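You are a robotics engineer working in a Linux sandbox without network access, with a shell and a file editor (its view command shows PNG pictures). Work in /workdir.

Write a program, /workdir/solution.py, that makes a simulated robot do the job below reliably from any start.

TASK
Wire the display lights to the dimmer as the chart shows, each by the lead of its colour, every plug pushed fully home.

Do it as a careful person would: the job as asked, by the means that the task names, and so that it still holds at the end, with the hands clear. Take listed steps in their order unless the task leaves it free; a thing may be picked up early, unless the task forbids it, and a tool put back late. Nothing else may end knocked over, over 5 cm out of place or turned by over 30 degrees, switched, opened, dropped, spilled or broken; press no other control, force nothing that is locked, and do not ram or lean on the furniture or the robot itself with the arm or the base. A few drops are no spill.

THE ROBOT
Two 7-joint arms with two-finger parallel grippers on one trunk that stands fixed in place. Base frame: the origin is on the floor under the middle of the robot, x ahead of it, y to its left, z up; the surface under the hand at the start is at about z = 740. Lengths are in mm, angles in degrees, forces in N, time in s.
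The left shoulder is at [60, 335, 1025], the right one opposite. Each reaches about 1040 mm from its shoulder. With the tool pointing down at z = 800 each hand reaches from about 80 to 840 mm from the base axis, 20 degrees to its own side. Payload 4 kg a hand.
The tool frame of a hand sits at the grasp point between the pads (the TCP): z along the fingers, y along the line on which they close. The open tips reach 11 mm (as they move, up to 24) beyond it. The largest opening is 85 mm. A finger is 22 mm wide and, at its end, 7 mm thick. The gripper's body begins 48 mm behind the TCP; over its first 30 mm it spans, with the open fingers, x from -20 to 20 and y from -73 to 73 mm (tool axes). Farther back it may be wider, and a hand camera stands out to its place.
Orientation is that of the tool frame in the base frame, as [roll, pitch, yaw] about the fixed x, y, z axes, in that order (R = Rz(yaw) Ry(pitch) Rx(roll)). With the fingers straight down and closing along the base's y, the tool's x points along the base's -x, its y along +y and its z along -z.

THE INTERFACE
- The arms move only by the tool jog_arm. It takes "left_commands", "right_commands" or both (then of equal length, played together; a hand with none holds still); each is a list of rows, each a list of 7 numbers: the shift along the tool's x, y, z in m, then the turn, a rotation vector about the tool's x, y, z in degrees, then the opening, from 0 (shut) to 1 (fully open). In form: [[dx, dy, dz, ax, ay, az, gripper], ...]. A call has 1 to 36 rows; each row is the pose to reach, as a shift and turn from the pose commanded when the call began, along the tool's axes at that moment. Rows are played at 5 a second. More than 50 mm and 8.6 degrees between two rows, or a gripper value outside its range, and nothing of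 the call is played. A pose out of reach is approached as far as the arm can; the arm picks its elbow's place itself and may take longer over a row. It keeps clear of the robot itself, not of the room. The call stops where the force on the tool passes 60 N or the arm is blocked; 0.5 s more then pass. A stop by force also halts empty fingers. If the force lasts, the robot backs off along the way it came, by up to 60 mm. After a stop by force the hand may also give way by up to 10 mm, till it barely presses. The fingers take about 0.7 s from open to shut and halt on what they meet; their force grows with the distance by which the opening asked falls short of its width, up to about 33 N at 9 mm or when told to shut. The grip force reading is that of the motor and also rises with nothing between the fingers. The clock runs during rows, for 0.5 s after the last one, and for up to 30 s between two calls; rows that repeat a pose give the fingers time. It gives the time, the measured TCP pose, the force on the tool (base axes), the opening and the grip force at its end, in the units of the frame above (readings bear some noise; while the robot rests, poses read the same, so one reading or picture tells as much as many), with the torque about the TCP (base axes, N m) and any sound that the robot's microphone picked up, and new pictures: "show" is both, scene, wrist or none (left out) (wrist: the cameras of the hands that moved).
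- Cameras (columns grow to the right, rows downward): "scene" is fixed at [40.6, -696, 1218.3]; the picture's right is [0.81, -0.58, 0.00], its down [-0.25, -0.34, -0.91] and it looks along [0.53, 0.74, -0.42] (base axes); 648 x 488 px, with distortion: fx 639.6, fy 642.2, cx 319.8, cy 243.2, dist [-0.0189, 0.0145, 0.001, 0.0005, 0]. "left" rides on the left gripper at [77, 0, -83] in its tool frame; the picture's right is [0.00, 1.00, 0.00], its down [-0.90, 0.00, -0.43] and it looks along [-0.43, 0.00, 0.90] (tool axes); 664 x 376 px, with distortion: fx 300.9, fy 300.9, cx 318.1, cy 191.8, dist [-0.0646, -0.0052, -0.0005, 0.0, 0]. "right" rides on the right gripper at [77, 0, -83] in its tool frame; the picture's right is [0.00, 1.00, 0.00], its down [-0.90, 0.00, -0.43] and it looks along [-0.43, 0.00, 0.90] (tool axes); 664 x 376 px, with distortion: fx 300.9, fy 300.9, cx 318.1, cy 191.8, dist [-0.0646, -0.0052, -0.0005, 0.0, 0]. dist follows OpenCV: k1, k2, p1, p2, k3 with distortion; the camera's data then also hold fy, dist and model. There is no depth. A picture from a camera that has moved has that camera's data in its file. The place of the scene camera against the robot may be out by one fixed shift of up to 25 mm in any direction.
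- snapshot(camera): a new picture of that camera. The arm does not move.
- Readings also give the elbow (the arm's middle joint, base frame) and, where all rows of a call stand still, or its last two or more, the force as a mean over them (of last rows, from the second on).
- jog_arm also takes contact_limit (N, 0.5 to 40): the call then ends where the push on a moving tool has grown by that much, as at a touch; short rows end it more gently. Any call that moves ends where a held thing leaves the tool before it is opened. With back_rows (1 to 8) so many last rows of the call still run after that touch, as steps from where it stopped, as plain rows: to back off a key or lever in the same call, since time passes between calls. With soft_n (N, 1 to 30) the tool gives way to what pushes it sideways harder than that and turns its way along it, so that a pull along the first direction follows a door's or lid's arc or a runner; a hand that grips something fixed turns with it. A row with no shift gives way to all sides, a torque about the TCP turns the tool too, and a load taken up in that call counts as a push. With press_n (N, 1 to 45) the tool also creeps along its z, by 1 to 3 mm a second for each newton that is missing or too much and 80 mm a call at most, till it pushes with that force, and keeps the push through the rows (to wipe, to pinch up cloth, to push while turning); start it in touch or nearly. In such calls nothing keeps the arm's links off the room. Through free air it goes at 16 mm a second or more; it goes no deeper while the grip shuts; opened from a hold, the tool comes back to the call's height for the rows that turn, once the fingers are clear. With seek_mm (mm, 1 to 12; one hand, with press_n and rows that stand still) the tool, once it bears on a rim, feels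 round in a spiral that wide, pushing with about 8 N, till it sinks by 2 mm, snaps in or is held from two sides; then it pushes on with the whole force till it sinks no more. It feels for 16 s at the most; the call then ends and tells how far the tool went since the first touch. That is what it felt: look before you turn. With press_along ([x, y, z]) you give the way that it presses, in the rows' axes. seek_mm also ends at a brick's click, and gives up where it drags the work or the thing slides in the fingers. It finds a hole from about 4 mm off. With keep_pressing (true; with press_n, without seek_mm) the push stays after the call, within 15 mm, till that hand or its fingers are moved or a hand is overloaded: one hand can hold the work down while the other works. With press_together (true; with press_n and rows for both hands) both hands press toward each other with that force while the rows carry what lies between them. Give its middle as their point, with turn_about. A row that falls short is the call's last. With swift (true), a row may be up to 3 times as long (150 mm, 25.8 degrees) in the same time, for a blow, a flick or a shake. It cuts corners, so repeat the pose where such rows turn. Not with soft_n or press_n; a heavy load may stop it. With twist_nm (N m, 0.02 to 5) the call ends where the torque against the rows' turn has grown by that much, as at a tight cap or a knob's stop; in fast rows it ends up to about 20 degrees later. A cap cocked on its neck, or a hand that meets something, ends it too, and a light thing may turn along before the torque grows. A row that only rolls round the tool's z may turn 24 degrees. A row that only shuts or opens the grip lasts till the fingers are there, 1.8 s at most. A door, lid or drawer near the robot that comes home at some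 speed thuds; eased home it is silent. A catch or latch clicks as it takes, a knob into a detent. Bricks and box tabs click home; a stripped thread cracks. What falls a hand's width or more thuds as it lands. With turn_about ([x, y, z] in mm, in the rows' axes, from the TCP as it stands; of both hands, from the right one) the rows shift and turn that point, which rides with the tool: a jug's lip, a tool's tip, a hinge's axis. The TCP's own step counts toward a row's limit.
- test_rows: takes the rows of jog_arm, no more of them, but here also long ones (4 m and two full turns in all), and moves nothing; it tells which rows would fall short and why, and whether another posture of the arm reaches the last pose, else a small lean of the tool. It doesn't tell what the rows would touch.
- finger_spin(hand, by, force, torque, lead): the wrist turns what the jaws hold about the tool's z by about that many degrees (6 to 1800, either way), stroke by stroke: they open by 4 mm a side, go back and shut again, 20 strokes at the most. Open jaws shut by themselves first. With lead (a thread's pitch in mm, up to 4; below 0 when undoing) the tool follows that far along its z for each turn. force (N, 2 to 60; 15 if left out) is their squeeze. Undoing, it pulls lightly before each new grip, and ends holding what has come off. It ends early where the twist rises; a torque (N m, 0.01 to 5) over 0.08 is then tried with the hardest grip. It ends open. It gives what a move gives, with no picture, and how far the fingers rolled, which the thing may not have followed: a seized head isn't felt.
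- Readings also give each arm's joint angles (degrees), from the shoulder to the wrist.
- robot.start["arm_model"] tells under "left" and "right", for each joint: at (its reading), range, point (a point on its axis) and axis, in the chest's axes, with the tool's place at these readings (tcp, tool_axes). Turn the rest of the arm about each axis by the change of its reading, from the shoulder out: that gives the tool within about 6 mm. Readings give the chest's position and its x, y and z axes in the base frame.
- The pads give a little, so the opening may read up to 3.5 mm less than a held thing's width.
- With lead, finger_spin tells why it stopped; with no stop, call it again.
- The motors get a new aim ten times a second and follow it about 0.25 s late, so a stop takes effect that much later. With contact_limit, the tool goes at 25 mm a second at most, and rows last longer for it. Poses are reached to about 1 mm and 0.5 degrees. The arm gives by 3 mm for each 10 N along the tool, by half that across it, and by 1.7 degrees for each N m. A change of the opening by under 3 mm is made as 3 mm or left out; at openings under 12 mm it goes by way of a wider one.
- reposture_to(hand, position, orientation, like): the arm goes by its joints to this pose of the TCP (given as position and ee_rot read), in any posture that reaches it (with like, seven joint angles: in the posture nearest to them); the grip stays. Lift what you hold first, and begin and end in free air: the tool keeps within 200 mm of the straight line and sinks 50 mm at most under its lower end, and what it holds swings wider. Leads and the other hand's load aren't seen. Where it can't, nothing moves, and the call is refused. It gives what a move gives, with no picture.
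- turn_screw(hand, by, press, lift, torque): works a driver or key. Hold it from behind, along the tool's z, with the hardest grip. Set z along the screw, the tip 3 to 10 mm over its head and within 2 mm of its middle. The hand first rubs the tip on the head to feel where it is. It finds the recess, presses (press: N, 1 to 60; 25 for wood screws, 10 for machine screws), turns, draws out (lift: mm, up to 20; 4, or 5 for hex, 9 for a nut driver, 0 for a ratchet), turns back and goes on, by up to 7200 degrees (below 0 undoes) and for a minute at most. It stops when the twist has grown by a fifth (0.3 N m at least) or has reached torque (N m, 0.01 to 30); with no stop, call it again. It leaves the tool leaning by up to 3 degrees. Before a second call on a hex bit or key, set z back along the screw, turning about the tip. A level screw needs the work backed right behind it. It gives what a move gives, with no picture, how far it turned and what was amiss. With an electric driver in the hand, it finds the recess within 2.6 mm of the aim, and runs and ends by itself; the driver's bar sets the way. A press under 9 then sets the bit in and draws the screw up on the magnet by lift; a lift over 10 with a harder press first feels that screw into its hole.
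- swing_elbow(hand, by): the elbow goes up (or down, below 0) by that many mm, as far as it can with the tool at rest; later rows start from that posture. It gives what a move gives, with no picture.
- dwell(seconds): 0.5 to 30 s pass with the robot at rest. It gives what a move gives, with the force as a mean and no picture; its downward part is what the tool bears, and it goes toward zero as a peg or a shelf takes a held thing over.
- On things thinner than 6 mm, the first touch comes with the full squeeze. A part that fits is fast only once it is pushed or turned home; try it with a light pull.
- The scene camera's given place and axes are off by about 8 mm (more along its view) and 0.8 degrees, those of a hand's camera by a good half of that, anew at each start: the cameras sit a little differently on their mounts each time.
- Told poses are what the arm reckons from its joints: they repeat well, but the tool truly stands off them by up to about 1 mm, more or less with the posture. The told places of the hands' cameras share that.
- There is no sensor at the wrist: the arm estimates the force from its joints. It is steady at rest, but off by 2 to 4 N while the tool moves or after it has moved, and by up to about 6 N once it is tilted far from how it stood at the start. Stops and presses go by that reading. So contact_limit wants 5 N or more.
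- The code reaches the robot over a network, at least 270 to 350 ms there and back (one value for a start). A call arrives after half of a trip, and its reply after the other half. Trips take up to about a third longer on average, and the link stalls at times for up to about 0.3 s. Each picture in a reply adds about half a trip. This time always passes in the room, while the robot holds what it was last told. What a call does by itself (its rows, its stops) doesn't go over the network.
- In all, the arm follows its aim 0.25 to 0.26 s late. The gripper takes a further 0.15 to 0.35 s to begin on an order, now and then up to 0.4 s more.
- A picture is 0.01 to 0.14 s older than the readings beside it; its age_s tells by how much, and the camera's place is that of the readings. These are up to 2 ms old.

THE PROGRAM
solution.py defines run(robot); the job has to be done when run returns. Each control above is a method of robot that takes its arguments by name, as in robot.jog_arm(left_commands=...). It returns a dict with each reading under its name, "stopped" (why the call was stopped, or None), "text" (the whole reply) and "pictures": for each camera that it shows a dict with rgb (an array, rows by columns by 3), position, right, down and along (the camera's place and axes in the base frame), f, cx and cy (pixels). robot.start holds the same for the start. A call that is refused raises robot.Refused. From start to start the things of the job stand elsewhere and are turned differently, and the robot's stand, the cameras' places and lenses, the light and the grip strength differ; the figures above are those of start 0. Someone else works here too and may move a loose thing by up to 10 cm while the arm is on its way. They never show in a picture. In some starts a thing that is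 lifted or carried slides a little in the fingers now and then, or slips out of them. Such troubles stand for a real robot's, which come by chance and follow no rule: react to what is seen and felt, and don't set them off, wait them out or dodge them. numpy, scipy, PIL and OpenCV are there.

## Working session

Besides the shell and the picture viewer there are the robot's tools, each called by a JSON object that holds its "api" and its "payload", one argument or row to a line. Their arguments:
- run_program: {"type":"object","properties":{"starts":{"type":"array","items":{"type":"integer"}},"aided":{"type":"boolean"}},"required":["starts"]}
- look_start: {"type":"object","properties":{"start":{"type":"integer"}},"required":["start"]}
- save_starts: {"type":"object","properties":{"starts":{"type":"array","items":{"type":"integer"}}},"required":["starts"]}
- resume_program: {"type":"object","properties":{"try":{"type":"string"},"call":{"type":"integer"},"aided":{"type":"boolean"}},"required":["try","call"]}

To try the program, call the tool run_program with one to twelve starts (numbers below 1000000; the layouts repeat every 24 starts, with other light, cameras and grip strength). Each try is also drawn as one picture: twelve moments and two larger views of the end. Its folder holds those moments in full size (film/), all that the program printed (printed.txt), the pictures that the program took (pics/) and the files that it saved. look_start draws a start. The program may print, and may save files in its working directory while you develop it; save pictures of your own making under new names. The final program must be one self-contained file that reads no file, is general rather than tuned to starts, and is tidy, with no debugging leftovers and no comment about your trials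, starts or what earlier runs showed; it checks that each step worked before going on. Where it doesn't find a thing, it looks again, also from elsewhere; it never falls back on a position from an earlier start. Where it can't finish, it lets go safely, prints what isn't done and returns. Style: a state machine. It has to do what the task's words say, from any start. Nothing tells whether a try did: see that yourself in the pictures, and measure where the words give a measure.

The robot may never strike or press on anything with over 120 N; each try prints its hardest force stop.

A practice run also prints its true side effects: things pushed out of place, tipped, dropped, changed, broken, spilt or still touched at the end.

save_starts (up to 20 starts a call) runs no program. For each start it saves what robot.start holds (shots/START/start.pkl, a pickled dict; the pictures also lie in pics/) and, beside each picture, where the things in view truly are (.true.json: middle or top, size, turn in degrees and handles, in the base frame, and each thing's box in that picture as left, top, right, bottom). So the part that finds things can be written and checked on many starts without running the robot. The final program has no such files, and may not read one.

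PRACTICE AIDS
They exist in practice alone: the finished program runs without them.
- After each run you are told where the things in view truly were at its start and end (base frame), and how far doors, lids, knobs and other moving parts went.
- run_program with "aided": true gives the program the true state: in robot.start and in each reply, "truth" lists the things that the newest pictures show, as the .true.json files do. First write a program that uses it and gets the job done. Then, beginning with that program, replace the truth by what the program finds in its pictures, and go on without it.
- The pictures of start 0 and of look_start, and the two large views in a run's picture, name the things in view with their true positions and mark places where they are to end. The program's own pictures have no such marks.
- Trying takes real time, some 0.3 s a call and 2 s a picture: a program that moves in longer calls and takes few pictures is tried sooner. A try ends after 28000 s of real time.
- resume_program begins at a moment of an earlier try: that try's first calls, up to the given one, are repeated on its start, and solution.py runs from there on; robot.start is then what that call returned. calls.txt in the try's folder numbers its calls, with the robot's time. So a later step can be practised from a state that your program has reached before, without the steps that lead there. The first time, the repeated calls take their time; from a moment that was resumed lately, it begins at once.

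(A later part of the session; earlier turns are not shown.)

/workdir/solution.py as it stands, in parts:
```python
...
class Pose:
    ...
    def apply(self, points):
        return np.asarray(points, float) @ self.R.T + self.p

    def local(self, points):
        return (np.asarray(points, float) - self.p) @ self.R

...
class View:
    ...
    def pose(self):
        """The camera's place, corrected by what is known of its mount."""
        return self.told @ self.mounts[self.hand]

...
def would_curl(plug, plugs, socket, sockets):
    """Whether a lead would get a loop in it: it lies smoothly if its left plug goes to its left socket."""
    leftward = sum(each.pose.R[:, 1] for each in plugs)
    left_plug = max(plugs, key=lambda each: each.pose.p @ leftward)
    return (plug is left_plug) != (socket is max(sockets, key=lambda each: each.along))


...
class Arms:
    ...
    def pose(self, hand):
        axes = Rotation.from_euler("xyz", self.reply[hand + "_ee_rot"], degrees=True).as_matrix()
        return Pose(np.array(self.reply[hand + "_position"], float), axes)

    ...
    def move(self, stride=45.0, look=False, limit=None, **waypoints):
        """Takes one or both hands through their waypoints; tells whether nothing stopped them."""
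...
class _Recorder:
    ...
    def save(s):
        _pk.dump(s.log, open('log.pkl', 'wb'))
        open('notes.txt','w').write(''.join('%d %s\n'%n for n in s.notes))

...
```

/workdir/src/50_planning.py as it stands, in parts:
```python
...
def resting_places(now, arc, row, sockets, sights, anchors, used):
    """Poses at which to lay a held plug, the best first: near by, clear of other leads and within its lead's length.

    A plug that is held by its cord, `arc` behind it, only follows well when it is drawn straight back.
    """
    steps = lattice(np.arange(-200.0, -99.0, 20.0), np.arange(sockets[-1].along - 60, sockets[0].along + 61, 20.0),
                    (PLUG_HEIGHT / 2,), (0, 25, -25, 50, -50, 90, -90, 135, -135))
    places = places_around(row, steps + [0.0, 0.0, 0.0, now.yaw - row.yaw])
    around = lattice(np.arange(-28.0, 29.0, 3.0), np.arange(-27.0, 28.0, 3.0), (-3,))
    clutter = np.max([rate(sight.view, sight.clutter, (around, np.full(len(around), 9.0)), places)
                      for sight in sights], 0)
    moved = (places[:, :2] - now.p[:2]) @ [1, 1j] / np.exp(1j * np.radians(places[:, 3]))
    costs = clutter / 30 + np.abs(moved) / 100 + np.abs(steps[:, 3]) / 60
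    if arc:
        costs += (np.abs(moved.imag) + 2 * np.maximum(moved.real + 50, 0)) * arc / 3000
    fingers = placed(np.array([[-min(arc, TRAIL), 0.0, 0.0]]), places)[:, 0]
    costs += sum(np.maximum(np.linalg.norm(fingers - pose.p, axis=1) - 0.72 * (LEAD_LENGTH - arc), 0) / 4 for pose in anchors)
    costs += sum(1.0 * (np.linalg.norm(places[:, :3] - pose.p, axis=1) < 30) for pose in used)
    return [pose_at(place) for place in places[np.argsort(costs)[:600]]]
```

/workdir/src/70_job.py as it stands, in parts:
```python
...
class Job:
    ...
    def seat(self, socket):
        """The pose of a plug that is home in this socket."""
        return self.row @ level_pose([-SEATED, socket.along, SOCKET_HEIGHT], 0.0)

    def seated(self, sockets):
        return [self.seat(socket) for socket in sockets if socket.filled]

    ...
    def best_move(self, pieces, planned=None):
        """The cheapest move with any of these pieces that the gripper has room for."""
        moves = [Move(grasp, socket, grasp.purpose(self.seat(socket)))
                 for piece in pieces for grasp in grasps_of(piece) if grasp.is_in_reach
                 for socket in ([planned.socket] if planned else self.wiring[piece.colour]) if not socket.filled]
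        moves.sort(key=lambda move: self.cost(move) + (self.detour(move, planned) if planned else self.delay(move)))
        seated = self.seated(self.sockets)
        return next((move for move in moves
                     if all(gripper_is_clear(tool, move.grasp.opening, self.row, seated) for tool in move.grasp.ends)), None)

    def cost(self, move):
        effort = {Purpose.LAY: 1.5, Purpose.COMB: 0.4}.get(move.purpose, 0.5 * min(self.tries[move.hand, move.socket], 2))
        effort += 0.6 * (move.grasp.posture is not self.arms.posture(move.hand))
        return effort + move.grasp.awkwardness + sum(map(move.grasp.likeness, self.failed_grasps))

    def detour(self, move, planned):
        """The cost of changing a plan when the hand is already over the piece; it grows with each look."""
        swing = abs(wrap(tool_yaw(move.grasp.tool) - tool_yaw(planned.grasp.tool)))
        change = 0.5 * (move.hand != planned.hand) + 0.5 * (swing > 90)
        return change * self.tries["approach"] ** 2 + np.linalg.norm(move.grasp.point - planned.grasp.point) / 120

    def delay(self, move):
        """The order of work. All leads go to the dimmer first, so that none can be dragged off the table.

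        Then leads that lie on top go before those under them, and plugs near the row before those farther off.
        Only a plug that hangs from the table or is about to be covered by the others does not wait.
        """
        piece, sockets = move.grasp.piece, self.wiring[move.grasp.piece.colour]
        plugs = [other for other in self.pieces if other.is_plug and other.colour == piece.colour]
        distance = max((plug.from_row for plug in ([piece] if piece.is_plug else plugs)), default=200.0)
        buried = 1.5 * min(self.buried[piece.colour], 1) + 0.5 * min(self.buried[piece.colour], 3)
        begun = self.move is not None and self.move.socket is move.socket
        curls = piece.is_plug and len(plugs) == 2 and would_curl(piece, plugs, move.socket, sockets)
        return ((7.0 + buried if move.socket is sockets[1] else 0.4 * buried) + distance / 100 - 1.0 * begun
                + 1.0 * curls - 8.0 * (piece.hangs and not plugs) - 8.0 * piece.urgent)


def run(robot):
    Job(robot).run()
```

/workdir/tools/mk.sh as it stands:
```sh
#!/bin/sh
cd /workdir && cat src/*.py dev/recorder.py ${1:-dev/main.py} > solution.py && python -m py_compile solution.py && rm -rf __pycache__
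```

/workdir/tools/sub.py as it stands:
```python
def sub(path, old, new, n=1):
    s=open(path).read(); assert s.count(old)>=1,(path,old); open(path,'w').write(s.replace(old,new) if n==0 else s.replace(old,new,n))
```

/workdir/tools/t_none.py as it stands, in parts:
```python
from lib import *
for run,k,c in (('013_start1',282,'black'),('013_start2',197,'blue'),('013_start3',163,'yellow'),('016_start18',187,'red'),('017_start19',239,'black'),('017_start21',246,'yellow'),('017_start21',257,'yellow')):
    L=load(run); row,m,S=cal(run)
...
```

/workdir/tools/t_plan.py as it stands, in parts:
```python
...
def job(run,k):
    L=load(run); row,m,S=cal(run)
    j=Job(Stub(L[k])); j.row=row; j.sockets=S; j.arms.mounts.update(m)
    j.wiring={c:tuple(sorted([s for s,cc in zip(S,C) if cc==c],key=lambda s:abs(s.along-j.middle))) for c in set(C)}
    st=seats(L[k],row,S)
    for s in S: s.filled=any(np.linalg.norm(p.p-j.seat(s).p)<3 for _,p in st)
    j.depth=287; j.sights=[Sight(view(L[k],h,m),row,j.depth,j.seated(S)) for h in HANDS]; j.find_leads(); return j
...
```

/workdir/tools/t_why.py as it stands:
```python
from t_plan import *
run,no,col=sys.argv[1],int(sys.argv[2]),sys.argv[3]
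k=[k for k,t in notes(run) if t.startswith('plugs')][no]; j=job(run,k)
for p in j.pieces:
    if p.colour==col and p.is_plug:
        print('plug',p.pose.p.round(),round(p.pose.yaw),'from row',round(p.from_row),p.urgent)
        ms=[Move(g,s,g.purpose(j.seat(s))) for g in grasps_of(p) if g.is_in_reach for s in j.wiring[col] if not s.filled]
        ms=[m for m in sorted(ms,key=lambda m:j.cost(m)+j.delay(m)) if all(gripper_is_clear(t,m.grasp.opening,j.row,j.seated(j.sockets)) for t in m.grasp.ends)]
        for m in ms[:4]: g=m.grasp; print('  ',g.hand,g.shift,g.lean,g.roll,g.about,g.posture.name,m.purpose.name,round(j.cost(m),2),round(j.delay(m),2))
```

```bash
cd /workdir && python - <<'EOF'
exec(open('/workdir/tools/sub.py').read())
sub('src/70_job.py','''- 8.0 * piece.urgent)''','''- piece.urgent * (10.0 if distance < 55 else 8.0))''')
sub('src/50_planning.py','''np.arange(-200.0, -99.0, 20.0)''','''np.arange(-200.0, -119.0, 20.0)''')
EOF
(python tools/t_plan.py 017_start21:0,1,2,3,4,5 017_start19:3,4,5 & python tools/t_plan.py 017_start0:0,1,4,5 017_start1:0,1,4,5 & python tools/t_plan.py 017_start16:0,1,2,4,6 017_start18:0,1,4,6 &  python tools/t_plan.py 017_start15:0,1,2,4,6 017_start2:0,1,4,6; wait) 2>&1 | cut -c1-190 | sed 's/017_start//' | sort -n
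```

```text
0 103 2.1 0.7 {'black': 2, 'yellow': 3, 'red': 2, 'blue': 1} left yellow [446. -72.] -8 arc 72.0 sh 0.0 0.0 lean 0.0 0.0 0.0 I ! pin 0 1 LAY -320 cost 5.44 ['grip', 'lift', 'lay_dow
0 21 3.0 1.0 {} left yellow [492.  90.] -87 arc 0.0 sh -4.0 0.0 lean 0.0 0.0 0.0 I ! pin 0 0 INSERT -20 cost 0.00 ['grip', 'lift', 'carry']
0 34 2.7 1.9 {'yellow': 1} left blue [508. -54.] 97 arc 78.0 sh 0.0 0.0 lean 0.0 0.0 0.0 I ! pin 0 0 LAY 20 cost 5.56 ['grip', 'lift', 'lay_down']
0 82 3.1 0.9 {'yellow': 2, 'red': 1, 'blue': 1} right yellow [516. -88.] -12 arc 0.0 sh -9.0 0.0 lean 0.0 0.0 0.0 I ! pin 0 0 INSERT -320 cost 0.20 ['grip', 'lift', 'carry']
1 21 2.6 1.6 {} left yellow [619.  75.] -63 arc 0.0 sh -4.0 0.0 lean 0.0 15.0 0.0 I ! pin 0 0 INSERT -20 cost 0.50 ['grip', 'lift', 'carry']
1 34 3.4 1.8 {} left yellow [618.  75.] -65 arc 0.0 sh -4.0 0.0 lean 0.0 15.0 0.0 I ! pin 0 0 INSERT -20 cost 0.50 ['grip', 'lift', 'carry']
1 78 4.3 1.6 {'blue': 1} right yellow [630. 134.] 42 arc 0.0 sh -4.0 0.0 lean 20.0 0.0 0.0 I  pin 0 0 INSERT -320 cost 0.67 ['grip', 'lift', 'carry']
1 91 3.1 1.1 {} right red [456.  56.] -50 arc 0.0 sh -4.0 0.0 lean 0.0 0.0 0.0 I  pin 0 0 INSERT -180 cost 0.00 ['grip', 'lift', 'carry']
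2 104 1.7 0.5 {'black': 1} left blue [416.  73.] 76 arc 0.0 sh -4.0 0.0 lean 0.0 0.0 0.0 I  pin 0 0 INSERT 320 cost 0.00 ['grip', 'lift', 'carry']
2 21 3.2 1.5 {} left blue [469.  74.] 96 arc 0.0 sh -4.0 0.0 lean 0.0 0.0 0.0 I ! pin 0 0 INSERT 20 cost 0.00 ['grip', 'lift', 'carry']
2 34 2.8 2.1 {} left yellow [480. 230.] -100 arc 0.0 sh -4.0 0.0 lean 0.0 0.0 0.0 I  pin 0 0 INSERT -20 cost 0.00 ['grip', 'lift', 'carry']
2 78 2.7 1.2 {'yellow': 1, 'blue': 1, 'black': 1} left red [322. 154.] -61 arc 0.0 sh -4.0 0.0 lean 0.0 0.0 0.0 I  pin 0 0 INSERT -180 cost 0.00 ['grip', 'lift', 'carry']
15 107 2.0 0.8 {'red': 1, 'yellow': 2} left yellow [543. 108.] -37 arc 48.0 sh 0.0 0.0 lean 0.0 0.0 0.0 I ! pin 0 21 LAY -320 cost 5.84 ['grip', 'lift', 'lay_down']
15 21 3.0 2.2 {'red': 1, 'black': 1} left yellow [570.  80.] -112 arc 0.0 sh -4.0 0.0 lean 0.0 15.0 0.0 I ! pin 0 0 INSERT -20 cost 0.50 ['grip', 'lift', 'carry']
15 35 2.7 1.6 {'red': 1, 'black': 1} left yellow [520.  98.] -111 arc 0.0 sh -4.0 0.0 lean 0.0 0.0 0.0 I ! pin 0 0 INSERT -20 cost 0.00 ['grip', 'lift', 'carry']
15 48 3.2 2.3 {'black': 1} left red [551. 211.] -92 arc 0.0 sh -4.0 0.0 lean 0.0 0.0 0.0 I  pin 0 0 INSERT 60 cost 0.00 ['grip', 'lift', 'carry']
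15 74 3.9 2.1 {'red': 3, 'yellow': 1, 'black': 2} left yellow [540. 101.] -33 arc 48.0 sh 0.0 0.0 lean 0.0 0.0 0.0 I ! pin 0 0 LAY -320 cost 5.83 ['grip', 'lift', 'lay_down']
16 21 3.2 1.8 {'yellow': 1, 'red': 1} right yellow [587.  -5.] -80 arc 0.0 sh -4.0 0.0 lean 0.0 0.0 0.0 I ! pin 0 0 INSERT -20 cost 0.00 ['grip', 'lift', 'carry']
16 34 2.7 1.2 {'yellow': 1, 'red': 1} right yellow [588.  -5.] -78 arc 0.0 sh -4.0 0.0 lean 0.0 0.0 0.0 I ! pin 0 0 INSERT -20 cost 0.00 ['grip', 'lift', 'carry']
16 47 2.8 1.8 {'yellow': 1, 'red': 1} right black [ 493. -274.] 73 arc 0.0 sh -4.0 0.0 lean 0.0 0.0 0.0 I  pin 0 0 INSERT -60 cost 0.00 ['grip', 'lift', 'carry']
16 73 4.3 1.4 {'blue': 1, 'red': 1} left black [ 398. -181.] 94 arc 0.0 sh -4.0 0.0 lean 0.0 0.0 0.0 I  pin 0 0 INSERT 180 cost 0.00 ['grip', 'lift', 'carry']
16 99 3.4 1.2 {'red': 1} left blue [ 478. -107.] 95 arc 0.0 sh -4.0 0.0 lean 0.0 0.0 0.0 I  pin 0 12 INSERT 320 cost 0.24 ['grip', 'lift', 'carry']
18 106 1.5 0.5 {'yellow': 2} right blue [ 504. -287.] 166 arc 0.0 sh -4.0 0.0 lean 0.0 0.0 0.0 I  pin 0 0 LAY 320 cost 3.90 ['grip', 'lift', 'lay_down']
18 21 3.6 1.6 {'black': 1, 'yellow': 3} right black [625. -57.] 98 arc 0.0 sh -4.0 0.0 lean 0.0 0.0 0.0 I ! pin 0 0 INSERT -60 cost 0.00 ['grip', 'lift', 'carry']
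18 34 3.1 0.8 {'black': 1, 'blue': 1, 'yellow': 3} left red [548.  75.] -106 arc 0.0 sh -4.0 0.0 lean 0.0 0.0 0.0 I  pin 0 0 INSERT 60 cost 0.03 ['grip', 'lift', 'carry']
18 74 3.3 1.3 {'yellow': 2} right blue [ 636. -245.] 73 arc 0.0 sh 37.0 -59.0 lean 0.0 0.0 0.0 I  pin 0 0 COMB 20 cost 2.94 ['comb']
19 60 2.9 1.6 {'yellow': 1} right black [ 466. -199.] 65 arc 0.0 sh -4.0 0.0 lean 0.0 0.0 0.0 I  pin 0 22 INSERT -60 cost 0.39 ['grip', 'lift', 'carry']
19 73 2.6 1.1 {} right black [ 484. -149.] 73 arc 0.0 sh -4.0 0.0 lean 0.0 0.0 0.0 I  pin 0 0 INSERT -60 cost 0.17 ['grip', 'lift', 'carry']
19 86 2.1 1.0 {} right blue [ 604. -180.] 36 arc 96.0 sh 0.0 0.0 lean 0.0 0.0 0.0 I ! pin 0 0 LAY 320 cost 6.97 ['grip', 'lift', 'lay_down']
21 21 2.6 1.6 {} left yellow [676. -13.] -126 arc 0.0 sh -4.0 0.0 lean -15.0 15.0 0.0 I ! pin 0 0 LAY -20 cost 4.90 ['grip', 'lift', 'lay_down']
21 34 2.5 1.2 {} left yellow [677. -15.] -126 arc 0.0 sh -4.0 0.0 lean -15.0 15.0 0.0 I ! pin 0 0 LAY -20 cost 4.90 ['grip', 'lift', 'lay_down']
21 47 3.7 1.8 {'blue': 1} left yellow [677. -14.] -124 arc 0.0 sh -4.0 0.0 lean -15.0 15.0 0.0 I ! pin 0 0 LAY -20 cost 4.90 ['grip', 'lift', 'lay_down']
21 61 3.5 1.4 {'blue': 1} left yellow [675. -15.] -125 arc 0.0 sh -14.0 0.0 lean -15.0 15.0 0.0 I ! pin 0 0 LAY -20 cost 5.30 ['grip', 'lift', 'lay_down']
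21 76 2.7 1.2 {'blue': 1} left yellow [676. -15.] -124 arc 0.0 sh -14.0 0.0 lean -15.0 15.0 0.0 I ! pin 0 0 LAY -20 cost 5.30 ['grip', 'lift', 'lay_down']
21 91 2.5 1.1 {'blue': 1, 'yellow': 1} left yellow [676. -15.] -124 arc 0.0 sh -14.0 0.0 lean -15.0 15.0 0.0 I ! pin 0 0 LAY -20 cost 5.30 ['grip', 'lift', 'lay_down']
```

```bash
cd /workdir && python tools/t_plan.py 017_start0:1,5 017_start15:4,6 017_start19:5 017_start18:4 | cut -c1-150; python tools/t_why.py 017_start0 1 blue; python tools/t_why.py 017_start15 4 yellow
```

```text
017_start0 34 1.2 0.9 {'yellow': 1} left blue [508. -54.] 97 arc 78.0 sh 0.0 0.0 lean 0.0 0.0 0.0 I ! pin 0 0 LAY 20 cost 5.56 ['grip', 'lift', 'lay_d
017_start0 103 1.4 0.7 {'red': 2, 'yellow': 3, 'black': 2, 'blue': 1} left yellow [446. -72.] -8 arc 72.0 sh 0.0 0.0 lean 0.0 0.0 0.0 I ! pin 0 1 LAY 
017_start15 74 1.4 0.7 {'red': 3, 'black': 2, 'yellow': 1} left yellow [540. 101.] -33 arc 48.0 sh 0.0 0.0 lean 0.0 0.0 0.0 I ! pin 0 0 LAY -320 cost 
017_start15 107 0.8 0.3 {'red': 1, 'yellow': 2} left yellow [543. 108.] -37 arc 48.0 sh 0.0 0.0 lean 0.0 0.0 0.0 I ! pin 0 21 LAY -320 cost 5.84 ['gri
017_start19 86 0.9 0.4 {} right blue [ 604. -180.] 36 arc 96.0 sh 0.0 0.0 lean 0.0 0.0 0.0 I ! pin 0 0 LAY 320 cost 6.97 ['grip', 'lift', 'lay_down']
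017_start18 74 1.3 0.6 {'yellow': 2} right blue [ 636. -245.] 73 arc 0.0 sh 37.0 -59.0 lean 0.0 0.0 0.0 I  pin 0 0 COMB 20 cost 2.94 ['comb']
plug [490.  21. 746.] 109 from row 69 True
   right 44.0 0.0 0.0 0.0 INWARD COMB 6.81 -7.31
   right 44.0 -15.0 0.0 0.0 INWARD COMB 7.31 -7.31
   left 44.0 0.0 0.0 180.0 INWARD COMB 7.41 -7.31
   right 44.0 0.0 0.0 180.0 INWARD COMB 7.41 -7.31
plug [441.   6. 746.] 106 from row 118 False
   right -14.0 0.0 0.0 0.0 INWARD LAY 2.08 2.18
   right -18.0 0.0 0.0 0.0 INWARD LAY 2.14 2.18
   right -14.0 10.0 0.0 0.0 INWARD LAY 2.41 2.18
   right -18.0 10.0 0.0 0.0 INWARD LAY 2.47 2.18
plug [584.  81. 746.] -21 from row 25 True
```

View /workdir/view/a.png

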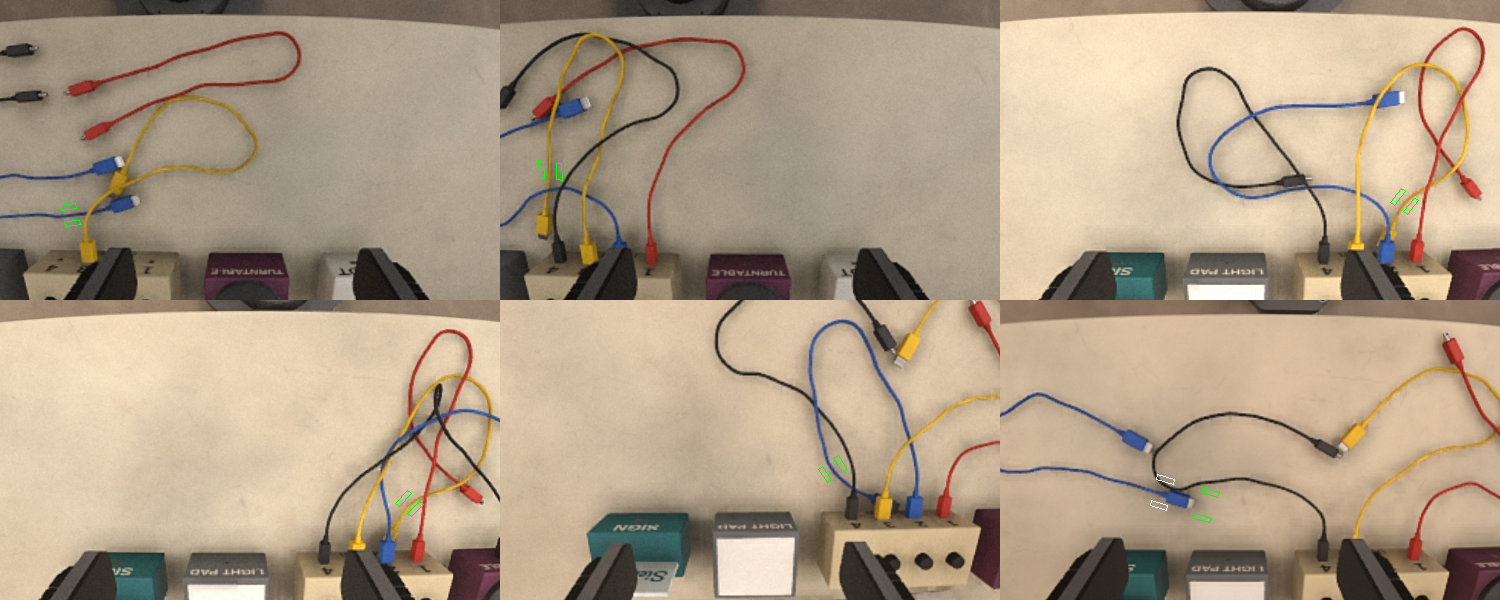

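```bash
cd /workdir && python - <<'EOF'
exec(open('/workdir/tools/sub.py').read())
J='src/70_job.py'
sub(J,'''    def delay(self, move):''','''    def covered(self, piece, socket):
        """How many loose plugs of other leads this lead is likely to come to lie on, once it is in this socket."""
        way = [self.seat(socket).apply([-45.0, 0.0, 0.0]), piece.pose.p]
        for anchor in self.seated(self.wiring[piece.colour]):
            aside = anchor.local(way[0])[1]
            way[1:] = anchor.apply([[-280.0 + abs(aside) / 4, 0.3 * aside, 0.0], [-125.0, 0.0, 0.0], [-45.0, 0.0, 0.0]])
        line = np.concatenate([np.linspace(start, end, 20) for start, end in zip(way, way[1:])])
        return sum(np.linalg.norm((line - other.pose.p)[:, :2], axis=1).min() < 28
                   for other in self.pieces if other.is_plug and other.colour != piece.colour)

    def delay(self, piece, socket):''')
s=open(J).read(); i=s.index('        piece, sockets = move.grasp.piece, self.wiring'); j=s.index('def run(robot)')
open(J,'w').write(s[:i]+'''        sockets = self.wiring[piece.colour]
        plugs = [other for other in self.pieces if other.is_plug and other.colour == piece.colour]
        distance = max((plug.from_row for plug in ([piece] if piece.is_plug else plugs)), default=200.0)
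        buried = 1.5 * min(self.buried[piece.colour], 1) + 0.5 * min(self.buried[piece.colour], 3)
        begun = self.move is not None and self.move.socket is socket
        curls = piece.is_plug and len(plugs) == 2 and would_curl(piece, plugs, socket, sockets)
        haste = 8.0 * (piece.hangs and not plugs) + piece.urgent * (10.0 if distance < 55 else 8.0)
        return ((7.0 + buried if socket is sockets[1] else 0.4 * buried) + distance / 100
                + 0.8 * self.covered(piece, socket) + 1.0 * curls - 1.0 * begun - haste)


'''+s[j:])
sub(J,'''        moves.sort(key=lambda move: self.cost(move) + (self.detour(move, planned) if planned else self.delay(move)))
''','''        delay = lru_cache(maxsize=None)(self.delay)
        moves.sort(key=lambda move: self.cost(move) + (self.detour(move, planned) if planned else delay(move.grasp.piece, move.socket)))
''')
sub('tools/t_why.py','j.cost(m)+j.delay(m)','j.cost(m)+j.delay(m.grasp.piece,m.socket)')
sub('tools/t_why.py','round(j.delay(m),2)','round(j.delay(m.grasp.piece,m.socket),2)')
EOF
(python tools/t_plan.py 017_start21:0 017_start19:0 017_start0:0,4 017_start1:0,4 & python tools/t_plan.py 017_start3:0,4 017_start9:0,4 017_start10:0,4 & python tools/t_plan.py 017_start16:0,4,6 017_start18:0,6 &  python tools/t_plan.py 017_start15:0 017_start2:0,4 017_start13:0,4; wait) 2>&1 | cut -c1-190 | sed 's/017_start//' | sort -n
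cat > dev/main.py <<'EOF'

class DevJob(Job):
    def survey(self):
        if self.arms.reply['time']>1250 and not all(s.filled for s in self.sockets): return self.finish
        return super().survey()
def run(robot):
    robot=_Recorder(robot); job=DevJob(robot)
    try: job.run()
    finally:
        print({k:v for k,v in job.tries.items() if k in ('survey','haul','comb','hand_over','lay_down','give_up_grasp','withdraw','inspect','reseat')})
        robot.save(); _pk.dump(((job.row.p,job.row.R) if job.row else None,{h:(m.p,m.R) for h,m in job.arms.mounts.items()},[(s.kind,s.along) for s in job.sockets]),open('cal2.pkl','wb'))
EOF
tools/mk.sh; python -m pyflakes solution.py 2>/dev/null | head
```

```text
0 21 3.8 2.2 {} right blue [490.  22.] 108 arc 0.0 sh -4.0 0.0 lean 0.0 0.0 0.0 I ! pin 0 0 INSERT 20 cost 0.00 ['grip', 'lift', 'carry']
0 82 3.7 1.8 {'yellow': 2, 'red': 1, 'blue': 1} right yellow [516. -88.] -12 arc 0.0 sh -9.0 0.0 lean 0.0 0.0 0.0 I ! pin 0 0 INSERT -320 cost 0.20 ['grip', 'lift', 'carry']
1 21 1.2 0.8 {} left yellow [619.  75.] -63 arc 0.0 sh -4.0 0.0 lean 0.0 15.0 0.0 I ! pin 0 0 INSERT -20 cost 0.50 ['grip', 'lift', 'carry']
1 78 1.6 0.7 {'blue': 1} right yellow [630. 134.] 42 arc 0.0 sh -4.0 0.0 lean 20.0 0.0 0.0 I  pin 0 0 INSERT -320 cost 0.67 ['grip', 'lift', 'carry']
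2 21 2.5 1.3 {} left blue [469.  74.] 96 arc 0.0 sh -4.0 0.0 lean 0.0 0.0 0.0 I ! pin 0 0 INSERT 20 cost 0.00 ['grip', 'lift', 'carry']
2 78 3.3 2.0 {'black': 1, 'yellow': 1, 'blue': 1} right yellow [524. 218.] 17 arc 0.0 sh -4.0 0.0 lean 10.0 0.0 0.0 I  pin 0 0 INSERT -320 cost 0.33 ['grip', 'lift', 'carry']
3 23 3.2 0.8 {} left yellow [666. 178.] -103 arc 0.0 sh -4.0 0.0 lean 0.0 15.0 0.0 I ! pin 0 0 INSERT -20 cost 0.50 ['grip', 'lift', 'carry']
3 82 3.8 1.8 {'yellow': 1} left yellow [667. 175.] -103 arc 0.0 sh -14.0 0.0 lean 0.0 15.0 0.0 I ! pin 0 0 LAY -320 cost 4.80 ['grip', 'lift', 'lay_down']
9 21 3.2 1.9 {} right blue [618. -17.] 124 arc 0.0 sh -4.0 0.0 lean 0.0 0.0 0.0 I ! pin 0 0 INSERT 20 cost 0.00 ['grip', 'lift', 'carry']
9 84 3.0 1.8 {'blue': 2} left red [480.  15.] -63 arc 0.0 sh -4.0 0.0 lean 0.0 0.0 0.0 I  pin 0 0 INSERT 60 cost 0.00 ['grip', 'lift', 'carry']
10 21 2.5 0.7 {'red': 3, 'yellow': 1} left yellow [525.  18.] -62 arc 0.0 sh -4.0 0.0 lean 0.0 0.0 0.0 I ! pin 0 0 INSERT -20 cost 0.00 ['grip', 'lift', 'carry']
10 74 1.6 0.7 {'yellow': 1, 'blue': 1, 'black': 1} right red [447. -36.] -92 arc 0.0 sh -4.0 0.0 lean 0.0 0.0 0.0 I  pin 4 20 INSERT -180 cost 1.04 ['grip', 'lift', 'carry']
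13 21 1.5 0.7 {'red': 2, 'yellow': 2} left yellow [581. 135.] -63 arc 0.0 sh -4.0 0.0 lean 0.0 0.0 0.0 I ! pin 0 0 INSERT -20 cost 0.00 ['grip', 'lift', 'carry']
13 73 2.5 2.0 {'black': 1, 'blue': 1, 'red': 4} left blue [637. -79.] 23 arc 0.0 sh -9.0 0.0 lean 10.0 0.0 0.0 I ! pin 0 0 INSERT 320 cost 0.81 ['grip', 'lift', 'carry']
15 21 1.7 0.8 {'black': 1, 'red': 1} left yellow [570.  80.] -112 arc 0.0 sh -4.0 0.0 lean 0.0 15.0 0.0 I ! pin 0 0 INSERT -20 cost 0.50 ['grip', 'lift', 'carry']
16 21 3.7 1.9 {'yellow': 1, 'red': 1} right yellow [587.  -5.] -80 arc 0.0 sh -4.0 0.0 lean 0.0 0.0 0.0 I ! pin 0 0 INSERT -20 cost 0.00 ['grip', 'lift', 'carry']
16 73 2.8 1.4 {'blue': 1, 'red': 1} right yellow [431. -96.] -109 arc 0.0 sh -4.0 0.0 lean 0.0 0.0 0.0 O  pin 0 0 INSERT -320 cost 0.00 ['grip', 'lift', 'carry']
16 99 3.6 1.6 {'red': 1} right yellow [449. -36.] -107 arc 0.0 sh -4.0 0.0 lean 0.0 0.0 0.0 O  pin 0 15 INSERT -320 cost 0.15 ['grip', 'lift', 'carry']
18 106 1.5 0.5 {'yellow': 2} right blue [ 504. -287.] 166 arc 0.0 sh -4.0 0.0 lean 0.0 0.0 0.0 I  pin 0 0 LAY 320 cost 3.90 ['grip', 'lift', 'lay_down']
18 21 3.3 0.7 {'black': 1, 'yellow': 3} right black [625. -57.] 98 arc 0.0 sh -4.0 0.0 lean 0.0 0.0 0.0 I ! pin 0 0 INSERT -60 cost 0.00 ['grip', 'lift', 'carry']
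19 21 2.8 1.9 {'yellow': 1} right blue [ 619. -125.] 116 arc 0.0 sh -4.0 0.0 lean 0.0 -15.0 0.0 I ! pin 0 0 INSERT 20 cost 0.50 ['grip', 'lift', 'carry']
21 21 3.8 1.8 {} left yellow [676. -13.] -126 arc 0.0 sh -4.0 0.0 lean -15.0 15.0 0.0 I ! pin 0 0 LAY -20 cost 4.90 ['grip', 'lift', 'lay_down']
```

{"api": "run_program", "payload": {
  "starts": [19,3,21,1,16,18,15,0,9,6,8,23],
  "aided": true
}}

```text
start 19: the program ran to its end; ended at 613 s after 165 calls; force stops 0; side effects: none; picture: runs/018_start19/film.png
truly, at the start (base frame, mm): red lead middle [409.0, 227.0, 743.0]; red plug middle [466.0, 96.0, 746.0], turned -144.0 degrees; red plug middle [494.0, 112.0, 746.0], turned -161.0 degrees; blue lead middle [622.0, -271.0, 743.0]; blue plug middle [571.0, -143.0, 746.0], turned 23.0 degrees; blue plug middle [619.0, -123.0, 746.0], turned 23.0 degrees; yellow lead middle [456.0, 69.0, 743.0]; yellow plug middle [474.0, -70.0, 746.0], turned -157.0 degrees; yellow plug middle [527.0, -61.0, 746.0], turned -163.0 degrees; black lead middle [382.0, -316.0, 741.0]; black plug middle [419.0, -176.0, 746.0], turned -25.0 degrees; black plug middle [466.0, -198.0, 746.0], turned -25.0 degrees
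truly, at the end (base frame, mm): red lead middle [518.0, -153.0, 752.0]; red plug middle [646.0, -280.0, 770.0], turned -90.0 degrees; red plug middle [646.0, -40.0, 770.0], turned -90.0 degrees; blue lead middle [553.0, 67.0, 751.0]; blue plug middle [646.0, -80.0, 770.0], turned -91.0 degrees; blue plug middle [646.0, 219.0, 770.0], turned -89.0 degrees; yellow lead middle [528.0, -266.0, 749.0]; yellow plug middle [646.0, -420.0, 770.0], turned -90.0 degrees; yellow plug middle [646.0, -120.0, 770.0], turned -90.0 degrees; black lead middle [518.0, -45.0, 751.0]; black plug middle [646.0, 80.0, 770.0], turned -89.0 degrees; black plug middle [646.0, -160.0, 770.0], turned -90.0 degrees
{'survey': 10, 'withdraw': 1, 'lay_down': 1, 'inspect': 1}

start 3: the program ran to its end; ended at 778 s after 206 calls; force stops 0; side effects: none; picture: runs/018_start3/film.png
truly, at the start (base frame, mm): red lead middle [608.0, 409.0, 743.0]; red plug middle [552.0, 275.0, 746.0], turned 167.0 degrees; red plug middle [603.0, 264.0, 746.0], turned 167.0 degrees; blue lead middle [641.0, -24.0, 743.0]; blue plug middle [560.0, 89.0, 746.0], turned 34.0 degrees; blue plug middle [603.0, 119.0, 746.0], turned 34.0 degrees; yellow lead middle [663.0, 322.0, 743.0]; yellow plug middle [614.0, 187.0, 746.0], turned 169.0 degrees; yellow plug middle [665.0, 177.0, 746.0], turned 169.0 degrees; black lead middle [423.0, -77.0, 738.0]; black plug middle [490.0, 51.0, 746.0], turned -38.0 degrees; black plug middle [531.0, 19.0, 746.0], turned -38.0 degrees
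truly, at the end (base frame, mm): red lead middle [570.0, 58.0, 753.0]; red plug middle [696.0, -80.0, 770.0], turned -90.0 degrees; red plug middle [696.0, 160.0, 770.0], turned -90.0 degrees; blue lead middle [601.0, 231.0, 752.0]; blue plug middle [696.0, 420.0, 770.0], turned -89.0 degrees; blue plug middle [696.0, 119.0, 770.0], turned -90.0 degrees; yellow lead middle [579.0, -61.0, 756.0]; yellow plug middle [696.0, -220.0, 770.0], turned -91.0 degrees; yellow plug middle [696.0, 80.0, 769.0], turned -91.0 degrees; black lead middle [569.0, 143.0, 753.0]; black plug middle [696.0, 280.0, 770.0], turned -90.0 degrees; black plug middle [696.0, 40.0, 770.0], turned -90.0 degrees
{'survey': 13, 'comb': 3, 'give_up_grasp': 1, 'inspect': 2, 'reseat': 2}

start 21: the program ran to its end; ended at 1053 s after 319 calls; force stops 0; side effects: none; picture: runs/018_start21/film.png
truly, at the start (base frame, mm): red lead middle [563.0, 134.0, 743.0]; red plug middle [465.0, 28.0, 746.0], turned 148.0 degrees; red plug middle [509.0, 0.0, 746.0], turned 148.0 degrees; blue lead middle [579.0, -211.0, 743.0]; blue plug middle [564.0, -64.0, 746.0], turned -17.0 degrees; blue plug middle [613.0, -79.0, 746.0], turned -17.0 degrees; yellow lead middle [723.0, 96.0, 779.0]; yellow plug middle [632.0, 13.0, 746.0], turned 147.0 degrees; yellow plug middle [676.0, -15.0, 746.0], turned 147.0 degrees; black lead middle [433.0, -372.0, 740.0]; black plug middle [499.0, -243.0, 746.0], turned -37.0 degrees; black plug middle [540.0, -274.0, 746.0], turned -37.0 degrees
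truly, at the end (base frame, mm): red lead middle [605.0, -92.0, 758.0]; red plug middle [696.0, -280.0, 770.0], turned -92.0 degrees; red plug middle [696.0, -40.0, 770.0], turned -90.0 degrees; blue lead middle [586.0, 56.0, 761.0]; blue plug middle [696.0, -80.0, 770.0], turned -90.0 degrees; blue plug middle [696.0, 220.0, 770.0], turned -90.0 degrees; yellow lead middle [600.0, -263.0, 762.0]; yellow plug middle [696.0, -120.0, 770.0], turned -89.0 degrees; yellow plug middle [696.0, -420.0, 770.0], turned 89.0 degrees; black lead middle [568.0, -46.0, 750.0]; black plug middle [696.0, 80.0, 770.0], turned -90.0 degrees; black plug middle [696.0, -160.0, 770.0], turned -90.0 degrees
{'survey': 19, 'lay_down': 5, 'comb': 3, 'give_up_grasp': 1, 'hand_over': 1, 'inspect': 2, 'reseat': 3}

start 1: the program ran to its end; ended at 792 s after 209 calls; force stops 0; side effects: none; picture: runs/018_start1/film.png
truly, at the start (base frame, mm): red lead middle [438.0, 207.0, 743.0]; red plug middle [456.0, 63.0, 746.0], turned -163.0 degrees; red plug middle [506.0, 79.0, 746.0], turned -163.0 degrees; blue lead middle [546.0, -288.0, 743.0]; blue plug middle [549.0, -142.0, 746.0], turned -14.0 degrees; blue plug middle [599.0, -155.0, 746.0], turned -14.0 degrees; yellow lead middle [528.0, 190.0, 743.0]; yellow plug middle [572.0, 52.0, 746.0], turned -152.0 degrees; yellow plug middle [618.0, 76.0, 746.0], turned -152.0 degrees; black lead middle [458.0, -371.0, 743.0]; black plug middle [455.0, -224.0, 746.0], turned -8.0 degrees; black plug middle [504.0, -237.0, 746.0], turned -17.0 degrees; wiring chart middle [882.0, 67.0, 873.0], turned -93.0 degrees
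truly, at the end (base frame, mm): red lead middle [522.0, -35.0, 755.0]; red plug middle [646.0, -180.0, 770.0], turned -90.0 degrees; red plug middle [646.0, 60.0, 770.0], turned -90.0 degrees; blue lead middle [531.0, 157.0, 756.0]; blue plug middle [646.0, 320.0, 770.0], turned -90.0 degrees; blue plug middle [646.0, 20.0, 770.0], turned -91.0 degrees; yellow lead middle [545.0, -168.0, 753.0]; yellow plug middle [646.0, -21.0, 770.0], turned -88.0 degrees; yellow plug middle [646.0, -320.0, 770.0], turned -91.0 degrees; black lead middle [542.0, 62.0, 764.0]; black plug middle [646.0, 180.0, 770.0], turned 134.0 degrees; black plug middle [646.0, -60.0, 770.0], turned -91.0 degrees
{'survey': 13, 'withdraw': 1, 'lay_down': 2, 'haul': 1, 'give_up_grasp': 1, 'inspect': 1}

start 16: the program ran to its end; ended at 574 s after 148 calls; force stops 0; side effects: none; picture: runs/018_start16/film.png
truly, at the start (base frame, mm): red lead middle [462.0, 161.0, 743.0]; red plug middle [422.0, 16.0, 746.0], turned 173.0 degrees; red plug middle [472.0, 23.0, 746.0], turned 177.0 degrees; blue lead middle [563.0, -247.0, 743.0]; blue plug middle [480.0, -129.0, 746.0], turned 24.0 degrees; blue plug middle [528.0, -107.0, 746.0], turned 24.0 degrees; yellow lead middle [530.0, 132.0, 743.0]; yellow plug middle [535.0, -12.0, 746.0], turned -169.0 degrees; yellow plug middle [586.0, -2.0, 746.0], turned -168.0 degrees; black lead middle [421.0, -399.0, 743.0]; black plug middle [444.0, -256.0, 746.0], turned -20.0 degrees; black plug middle [493.0, -273.0, 746.0], turned -20.0 degrees
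truly, at the end (base frame, mm): red lead middle [525.0, -151.0, 753.0]; red plug middle [646.0, -280.0, 770.0], turned -91.0 degrees; red plug middle [646.0, -41.0, 770.0], turned -89.0 degrees; blue lead middle [541.0, 38.0, 750.0]; blue plug middle [646.0, 219.0, 770.0], turned -90.0 degrees; blue plug middle [646.0, -81.0, 770.0], turned -89.0 degrees; yellow lead middle [548.0, -233.0, 751.0]; yellow plug middle [646.0, -420.0, 770.0], turned -91.0 degrees; yellow plug middle [646.0, -120.0, 770.0], turned -90.0 degrees; black lead middle [528.0, -77.0, 753.0]; black plug middle [646.0, 80.0, 770.0], turned -90.0 degrees; black plug middle [646.0, -160.0, 770.0], turned -90.0 degrees
{'survey': 9, 'inspect': 1}

start 18: the program ran to its end; ended at 764 s after 211 calls; force stops 0; side effects: none; picture: runs/018_start18/film.png
truly, at the start (base frame, mm): red lead middle [565.0, 230.0, 744.0]; red plug middle [488.0, 118.0, 748.0], turned 167.0 degrees; red plug middle [547.0, 75.0, 746.0], turned 163.0 degrees; blue lead middle [650.0, -311.0, 743.0]; blue plug middle [618.0, -173.0, 746.0], turned 7.0 degrees; blue plug middle [666.0, -166.0, 746.0], turned 3.0 degrees; yellow lead middle [521.0, 148.0, 743.0]; yellow plug middle [551.0, 7.0, 746.0], turned -159.0 degrees; yellow plug middle [599.0, 28.0, 746.0], turned -163.0 degrees; black lead middle [619.0, -200.0, 743.0]; black plug middle [574.0, -63.0, 746.0], turned 7.0 degrees; black plug middle [625.0, -55.0, 746.0], turned 7.0 degrees
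truly, at the end (base frame, mm): red lead middle [567.0, -48.0, 754.0]; red plug middle [695.0, -180.0, 770.0], turned -91.0 degrees; red plug middle [696.0, 59.0, 770.0], turned -89.0 degrees; blue lead middle [611.0, 148.0, 763.0]; blue plug middle [696.0, 319.0, 770.0], turned -87.0 degrees; blue plug middle [696.0, 20.0, 770.0], turned -89.0 degrees; yellow lead middle [577.0, -167.0, 753.0]; yellow plug middle [696.0, -320.0, 771.0], turned -90.0 degrees; yellow plug middle [696.0, -20.0, 770.0], turned -90.0 degrees; black lead middle [598.0, 76.0, 761.0]; black plug middle [696.0, 180.0, 770.0], turned 90.0 degrees; black plug middle [696.0, -60.0, 770.0], turned -91.0 degrees
{'survey': 14, 'lay_down': 3, 'give_up_grasp': 2, 'inspect': 1}

start 15: the program ran to its end; ended at 831 s after 224 calls; force stops 0; side effects: none; picture: runs/018_start15/film.png
truly, at the start (base frame, mm): red lead middle [522.0, 351.0, 743.0]; red plug middle [499.0, 208.0, 746.0], turned -179.0 degrees; red plug middle [551.0, 210.0, 746.0], turned -179.0 degrees; blue lead middle [489.0, -66.0, 744.0]; blue plug middle [414.0, 55.0, 746.0], turned 22.0 degrees; blue plug middle [462.0, 74.0, 746.0], turned 22.0 degrees; yellow lead middle [587.0, 211.0, 773.0]; yellow plug middle [520.0, 97.0, 746.0], turned 161.0 degrees; yellow plug middle [569.0, 79.0, 746.0], turned 161.0 degrees; black lead middle [498.0, -193.0, 743.0]; black plug middle [456.0, -54.0, 746.0], turned 6.0 degrees; black plug middle [508.0, -49.0, 746.0], turned 6.0 degrees
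truly, at the end (base frame, mm): red lead middle [471.0, -23.0, 751.0]; red plug middle [596.0, -130.0, 770.0], turned -90.0 degrees; red plug middle [596.0, 109.0, 770.0], turned -89.0 degrees; blue lead middle [494.0, 182.0, 750.0]; blue plug middle [596.0, 370.0, 770.0], turned -90.0 degrees; blue plug middle [596.0, 69.0, 770.0], turned -88.0 degrees; yellow lead middle [484.0, -94.0, 755.0]; yellow plug middle [596.0, -270.0, 770.0], turned 89.0 degrees; yellow plug middle [596.0, 30.0, 770.0], turned 90.0 degrees; black lead middle [514.0, 77.0, 758.0]; black plug middle [596.0, -10.0, 770.0], turned -91.0 degrees; black plug middle [596.0, 230.0, 770.0], turned -90.0 degrees
{'survey': 13, 'withdraw': 1, 'lay_down': 4, 'hand_over': 1, 'inspect': 1}

start 0: the program ran to its end; ended at 658 s after 188 calls; force stops 0; side effects: none; picture: runs/018_start0/film.png
truly, at the start (base frame, mm): red lead middle [337.0, 130.0, 743.0]; red plug middle [349.0, -14.0, 746.0], turned -165.0 degrees; red plug middle [399.0, 0.0, 746.0], turned -165.0 degrees; blue lead middle [486.0, -126.0, 743.0]; blue plug middle [441.0, 6.0, 746.0], turned 18.0 degrees; blue plug middle [491.0, 21.0, 746.0], turned 18.0 degrees; yellow lead middle [456.0, 229.0, 743.0]; yellow plug middle [441.0, 85.0, 746.0], turned -176.0 degrees; yellow plug middle [493.0, 89.0, 746.0], turned -176.0 degrees; black lead middle [342.0, -224.0, 743.0]; black plug middle [305.0, -84.0, 746.0], turned 4.0 degrees; black plug middle [357.0, -80.0, 746.0], turned 4.0 degrees; wiring chart middle [826.0, 101.0, 873.0], turned -82.0 degrees
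truly, at the end (base frame, mm): red lead middle [420.0, -41.0, 753.0]; red plug middle [546.0, -180.0, 770.0], turned -91.0 degrees; red plug middle [546.0, 60.0, 770.0], turned -90.0 degrees; blue lead middle [429.0, 162.0, 751.0]; blue plug middle [546.0, 319.0, 770.0], turned -89.0 degrees; blue plug middle [546.0, 20.0, 770.0], turned -90.0 degrees; yellow lead middle [457.0, -125.0, 753.0]; yellow plug middle [546.0, -320.0, 770.0], turned -90.0 degrees; yellow plug middle [546.0, -20.0, 770.0], turned -91.0 degrees; black lead middle [417.0, 54.0, 752.0]; black plug middle [546.0, 180.0, 770.0], turned -89.0 degrees; black plug middle [546.0, -60.0, 770.0], turned -90.0 degrees
{'survey': 12, 'comb': 1, 'lay_down': 1, 'inspect': 2, 'reseat': 1}

start 9: the program ran to its end; ended at 945 s after 285 calls; force stops 0; side effects: none; picture: runs/018_start9/film.png
truly, at the start (base frame, mm): red lead middle [440.0, 154.0, 742.0]; red plug middle [479.0, 15.0, 746.0], turned -154.0 degrees; red plug middle [526.0, 38.0, 746.0], turned -154.0 degrees; blue lead middle [649.0, -160.0, 743.0]; blue plug middle [573.0, -43.0, 746.0], turned 32.0 degrees; blue plug middle [617.0, -16.0, 746.0], turned 32.0 degrees; yellow lead middle [606.0, 245.0, 743.0]; yellow plug middle [565.0, 106.0, 746.0], turned 174.0 degrees; yellow plug middle [616.0, 100.0, 746.0], turned 174.0 degrees; black lead middle [519.0, -211.0, 743.0]; black plug middle [458.0, -80.0, 746.0], turned 15.0 degrees; black plug middle [508.0, -66.0, 746.0], turned 15.0 degrees
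truly, at the end (base frame, mm): red lead middle [587.0, -109.0, 751.0]; red plug middle [696.0, 10.0, 770.0], turned -90.0 degrees; red plug middle [696.0, -230.0, 770.0], turned -90.0 degrees; blue lead middle [579.0, 108.0, 751.0]; blue plug middle [696.0, 269.0, 770.0], turned -88.0 degrees; blue plug middle [696.0, -30.0, 770.0], turned -90.0 degrees; yellow lead middle [622.0, -164.0, 762.0]; yellow plug middle [695.0, -369.0, 770.0], turned -93.0 degrees; yellow plug middle [696.0, -70.0, 770.0], turned -91.0 degrees; black lead middle [592.0, -21.0, 758.0]; black plug middle [696.0, 130.0, 770.0], turned -90.0 degrees; black plug middle [696.0, -110.0, 769.0], turned -90.0 degrees
{'survey': 20, 'lay_down': 5, 'comb': 1, 'give_up_grasp': 2, 'inspect': 2, 'reseat': 3}

start 6: the program ran to its end; ended at 1296 s after 371 calls; force stops 0; side effects: none; picture: runs/018_start6/film.png
truly, at the start (base frame, mm): red lead middle [601.0, 351.0, 743.0]; red plug middle [604.0, 206.0, 746.0], turned -168.0 degrees; red plug middle [655.0, 216.0, 746.0], turned -168.0 degrees; blue lead middle [658.0, -236.0, 743.0]; blue plug middle [595.0, -111.0, 746.0], turned 20.0 degrees; blue plug middle [643.0, -88.0, 746.0], turned 15.0 degrees; yellow lead middle [661.0, 235.0, 743.0]; yellow plug middle [614.0, 102.0, 746.0], turned 166.0 degrees; yellow plug middle [664.0, 90.0, 746.0], turned 166.0 degrees; black lead middle [590.0, -275.0, 743.0]; black plug middle [497.0, -163.0, 746.0], turned 31.0 degrees; black plug middle [543.0, -138.0, 746.0], turned 29.0 degrees
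truly, at the end (base frame, mm): red lead middle [602.0, 15.0, 766.0]; red plug middle [696.0, -129.0, 770.0], turned -93.0 degrees; red plug middle [696.0, 110.0, 769.0], turned -90.0 degrees; blue lead middle [602.0, 178.0, 757.0]; blue plug middle [696.0, 369.0, 770.0], turned -89.0 degrees; blue plug middle [695.0, 68.0, 769.0], turned -86.0 degrees; yellow lead middle [551.0, -50.0, 758.0]; yellow plug middle [508.0, -114.0, 752.0], turned -19.0 degrees; yellow plug middle [695.0, 29.0, 770.0], turned -87.0 degrees; black lead middle [570.0, 115.0, 755.0]; black plug middle [696.0, 230.0, 770.0], turned -90.0 degrees; black plug middle [696.0, -10.0, 770.0], turned -91.0 degrees
Not done: the yellow lead is not plugged into its light.
{'survey': 21, 'lay_down': 12, 'comb': 2, 'withdraw': 2, 'give_up_grasp': 1}

start 8: the program ran to its end; ended at 578 s after 163 calls; force stops 0; side effects: none; picture: runs/018_start8/film.png
truly, at the start (base frame, mm): red lead middle [377.0, 200.0, 743.0]; red plug middle [311.0, 71.0, 746.0], turned 163.0 degrees; red plug middle [361.0, 56.0, 746.0], turned 163.0 degrees; blue lead middle [469.0, -63.0, 746.0]; blue plug middle [443.0, 82.0, 746.0], turned -13.0 degrees; blue plug middle [494.0, 71.0, 746.0], turned -13.0 degrees; yellow lead middle [504.0, 289.0, 743.0]; yellow plug middle [460.0, 151.0, 746.0], turned 173.0 degrees; yellow plug middle [512.0, 144.0, 746.0], turned 173.0 degrees; black lead middle [482.0, -133.0, 743.0]; black plug middle [393.0, -19.0, 746.0], turned 28.0 degrees; black plug middle [439.0, 5.0, 746.0], turned 28.0 degrees; wiring chart middle [831.0, 73.0, 873.0], turned -84.0 degrees
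truly, at the end (base frame, mm): red lead middle [417.0, -4.0, 751.0]; red plug middle [546.0, -130.0, 770.0], turned -90.0 degrees; red plug middle [546.0, 110.0, 770.0], turned -90.0 degrees; blue lead middle [431.0, 214.0, 750.0]; blue plug middle [546.0, 369.0, 770.0], turned -90.0 degrees; blue plug middle [546.0, 70.0, 770.0], turned -90.0 degrees; yellow lead middle [461.0, -112.0, 753.0]; yellow plug middle [546.0, 29.0, 770.0], turned -89.0 degrees; yellow plug middle [546.0, -270.0, 770.0], turned -91.0 degrees; black lead middle [455.0, 47.0, 756.0]; black plug middle [546.0, 230.0, 770.0], turned -89.0 degrees; black plug middle [546.0, -10.0, 770.0], turned -89.0 degrees
{'survey': 10, 'lay_down': 1, 'comb': 1, 'inspect': 1}

start 23: the program ran to its end; ended at 703 s after 210 calls; force stops 0; side effects: none; picture: runs/018_start23/film.png
truly, at the start (base frame, mm): red lead middle [494.0, 230.0, 743.0]; red plug middle [429.0, 101.0, 746.0], turned 164.0 degrees; red plug middle [479.0, 86.0, 746.0], turned 164.0 degrees; blue lead middle [548.0, -206.0, 743.0]; blue plug middle [554.0, -62.0, 746.0], turned -8.0 degrees; blue plug middle [604.0, -74.0, 746.0], turned -13.0 degrees; yellow lead middle [604.0, 238.0, 743.0]; yellow plug middle [543.0, 112.0, 746.0], turned 159.0 degrees; yellow plug middle [592.0, 93.0, 746.0], turned 159.0 degrees; black lead middle [552.0, -124.0, 743.0]; black plug middle [554.0, 12.0, 746.0], turned -17.0 degrees; black plug middle [607.0, 18.0, 746.0], turned -11.0 degrees
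truly, at the end (base frame, mm): red lead middle [565.0, 59.0, 758.0]; red plug middle [646.0, -130.0, 770.0], turned -90.0 degrees; red plug middle [646.0, 110.0, 770.0], turned -91.0 degrees; blue lead middle [559.0, 199.0, 755.0]; blue plug middle [646.0, 370.0, 769.0], turned -90.0 degrees; blue plug middle [646.0, 70.0, 770.0], turned -90.0 degrees; yellow lead middle [525.0, -118.0, 750.0]; yellow plug middle [646.0, -270.0, 770.0], turned -90.0 degrees; yellow plug middle [646.0, 29.0, 770.0], turned -89.0 degrees; black lead middle [518.0, 101.0, 751.0]; black plug middle [646.0, 230.0, 770.0], turned -89.0 degrees; black plug middle [646.0, -10.0, 770.0], turned -91.0 degrees
{'survey': 15, 'comb': 2, 'give_up_grasp': 1, 'inspect': 3, 'reseat': 3}
```

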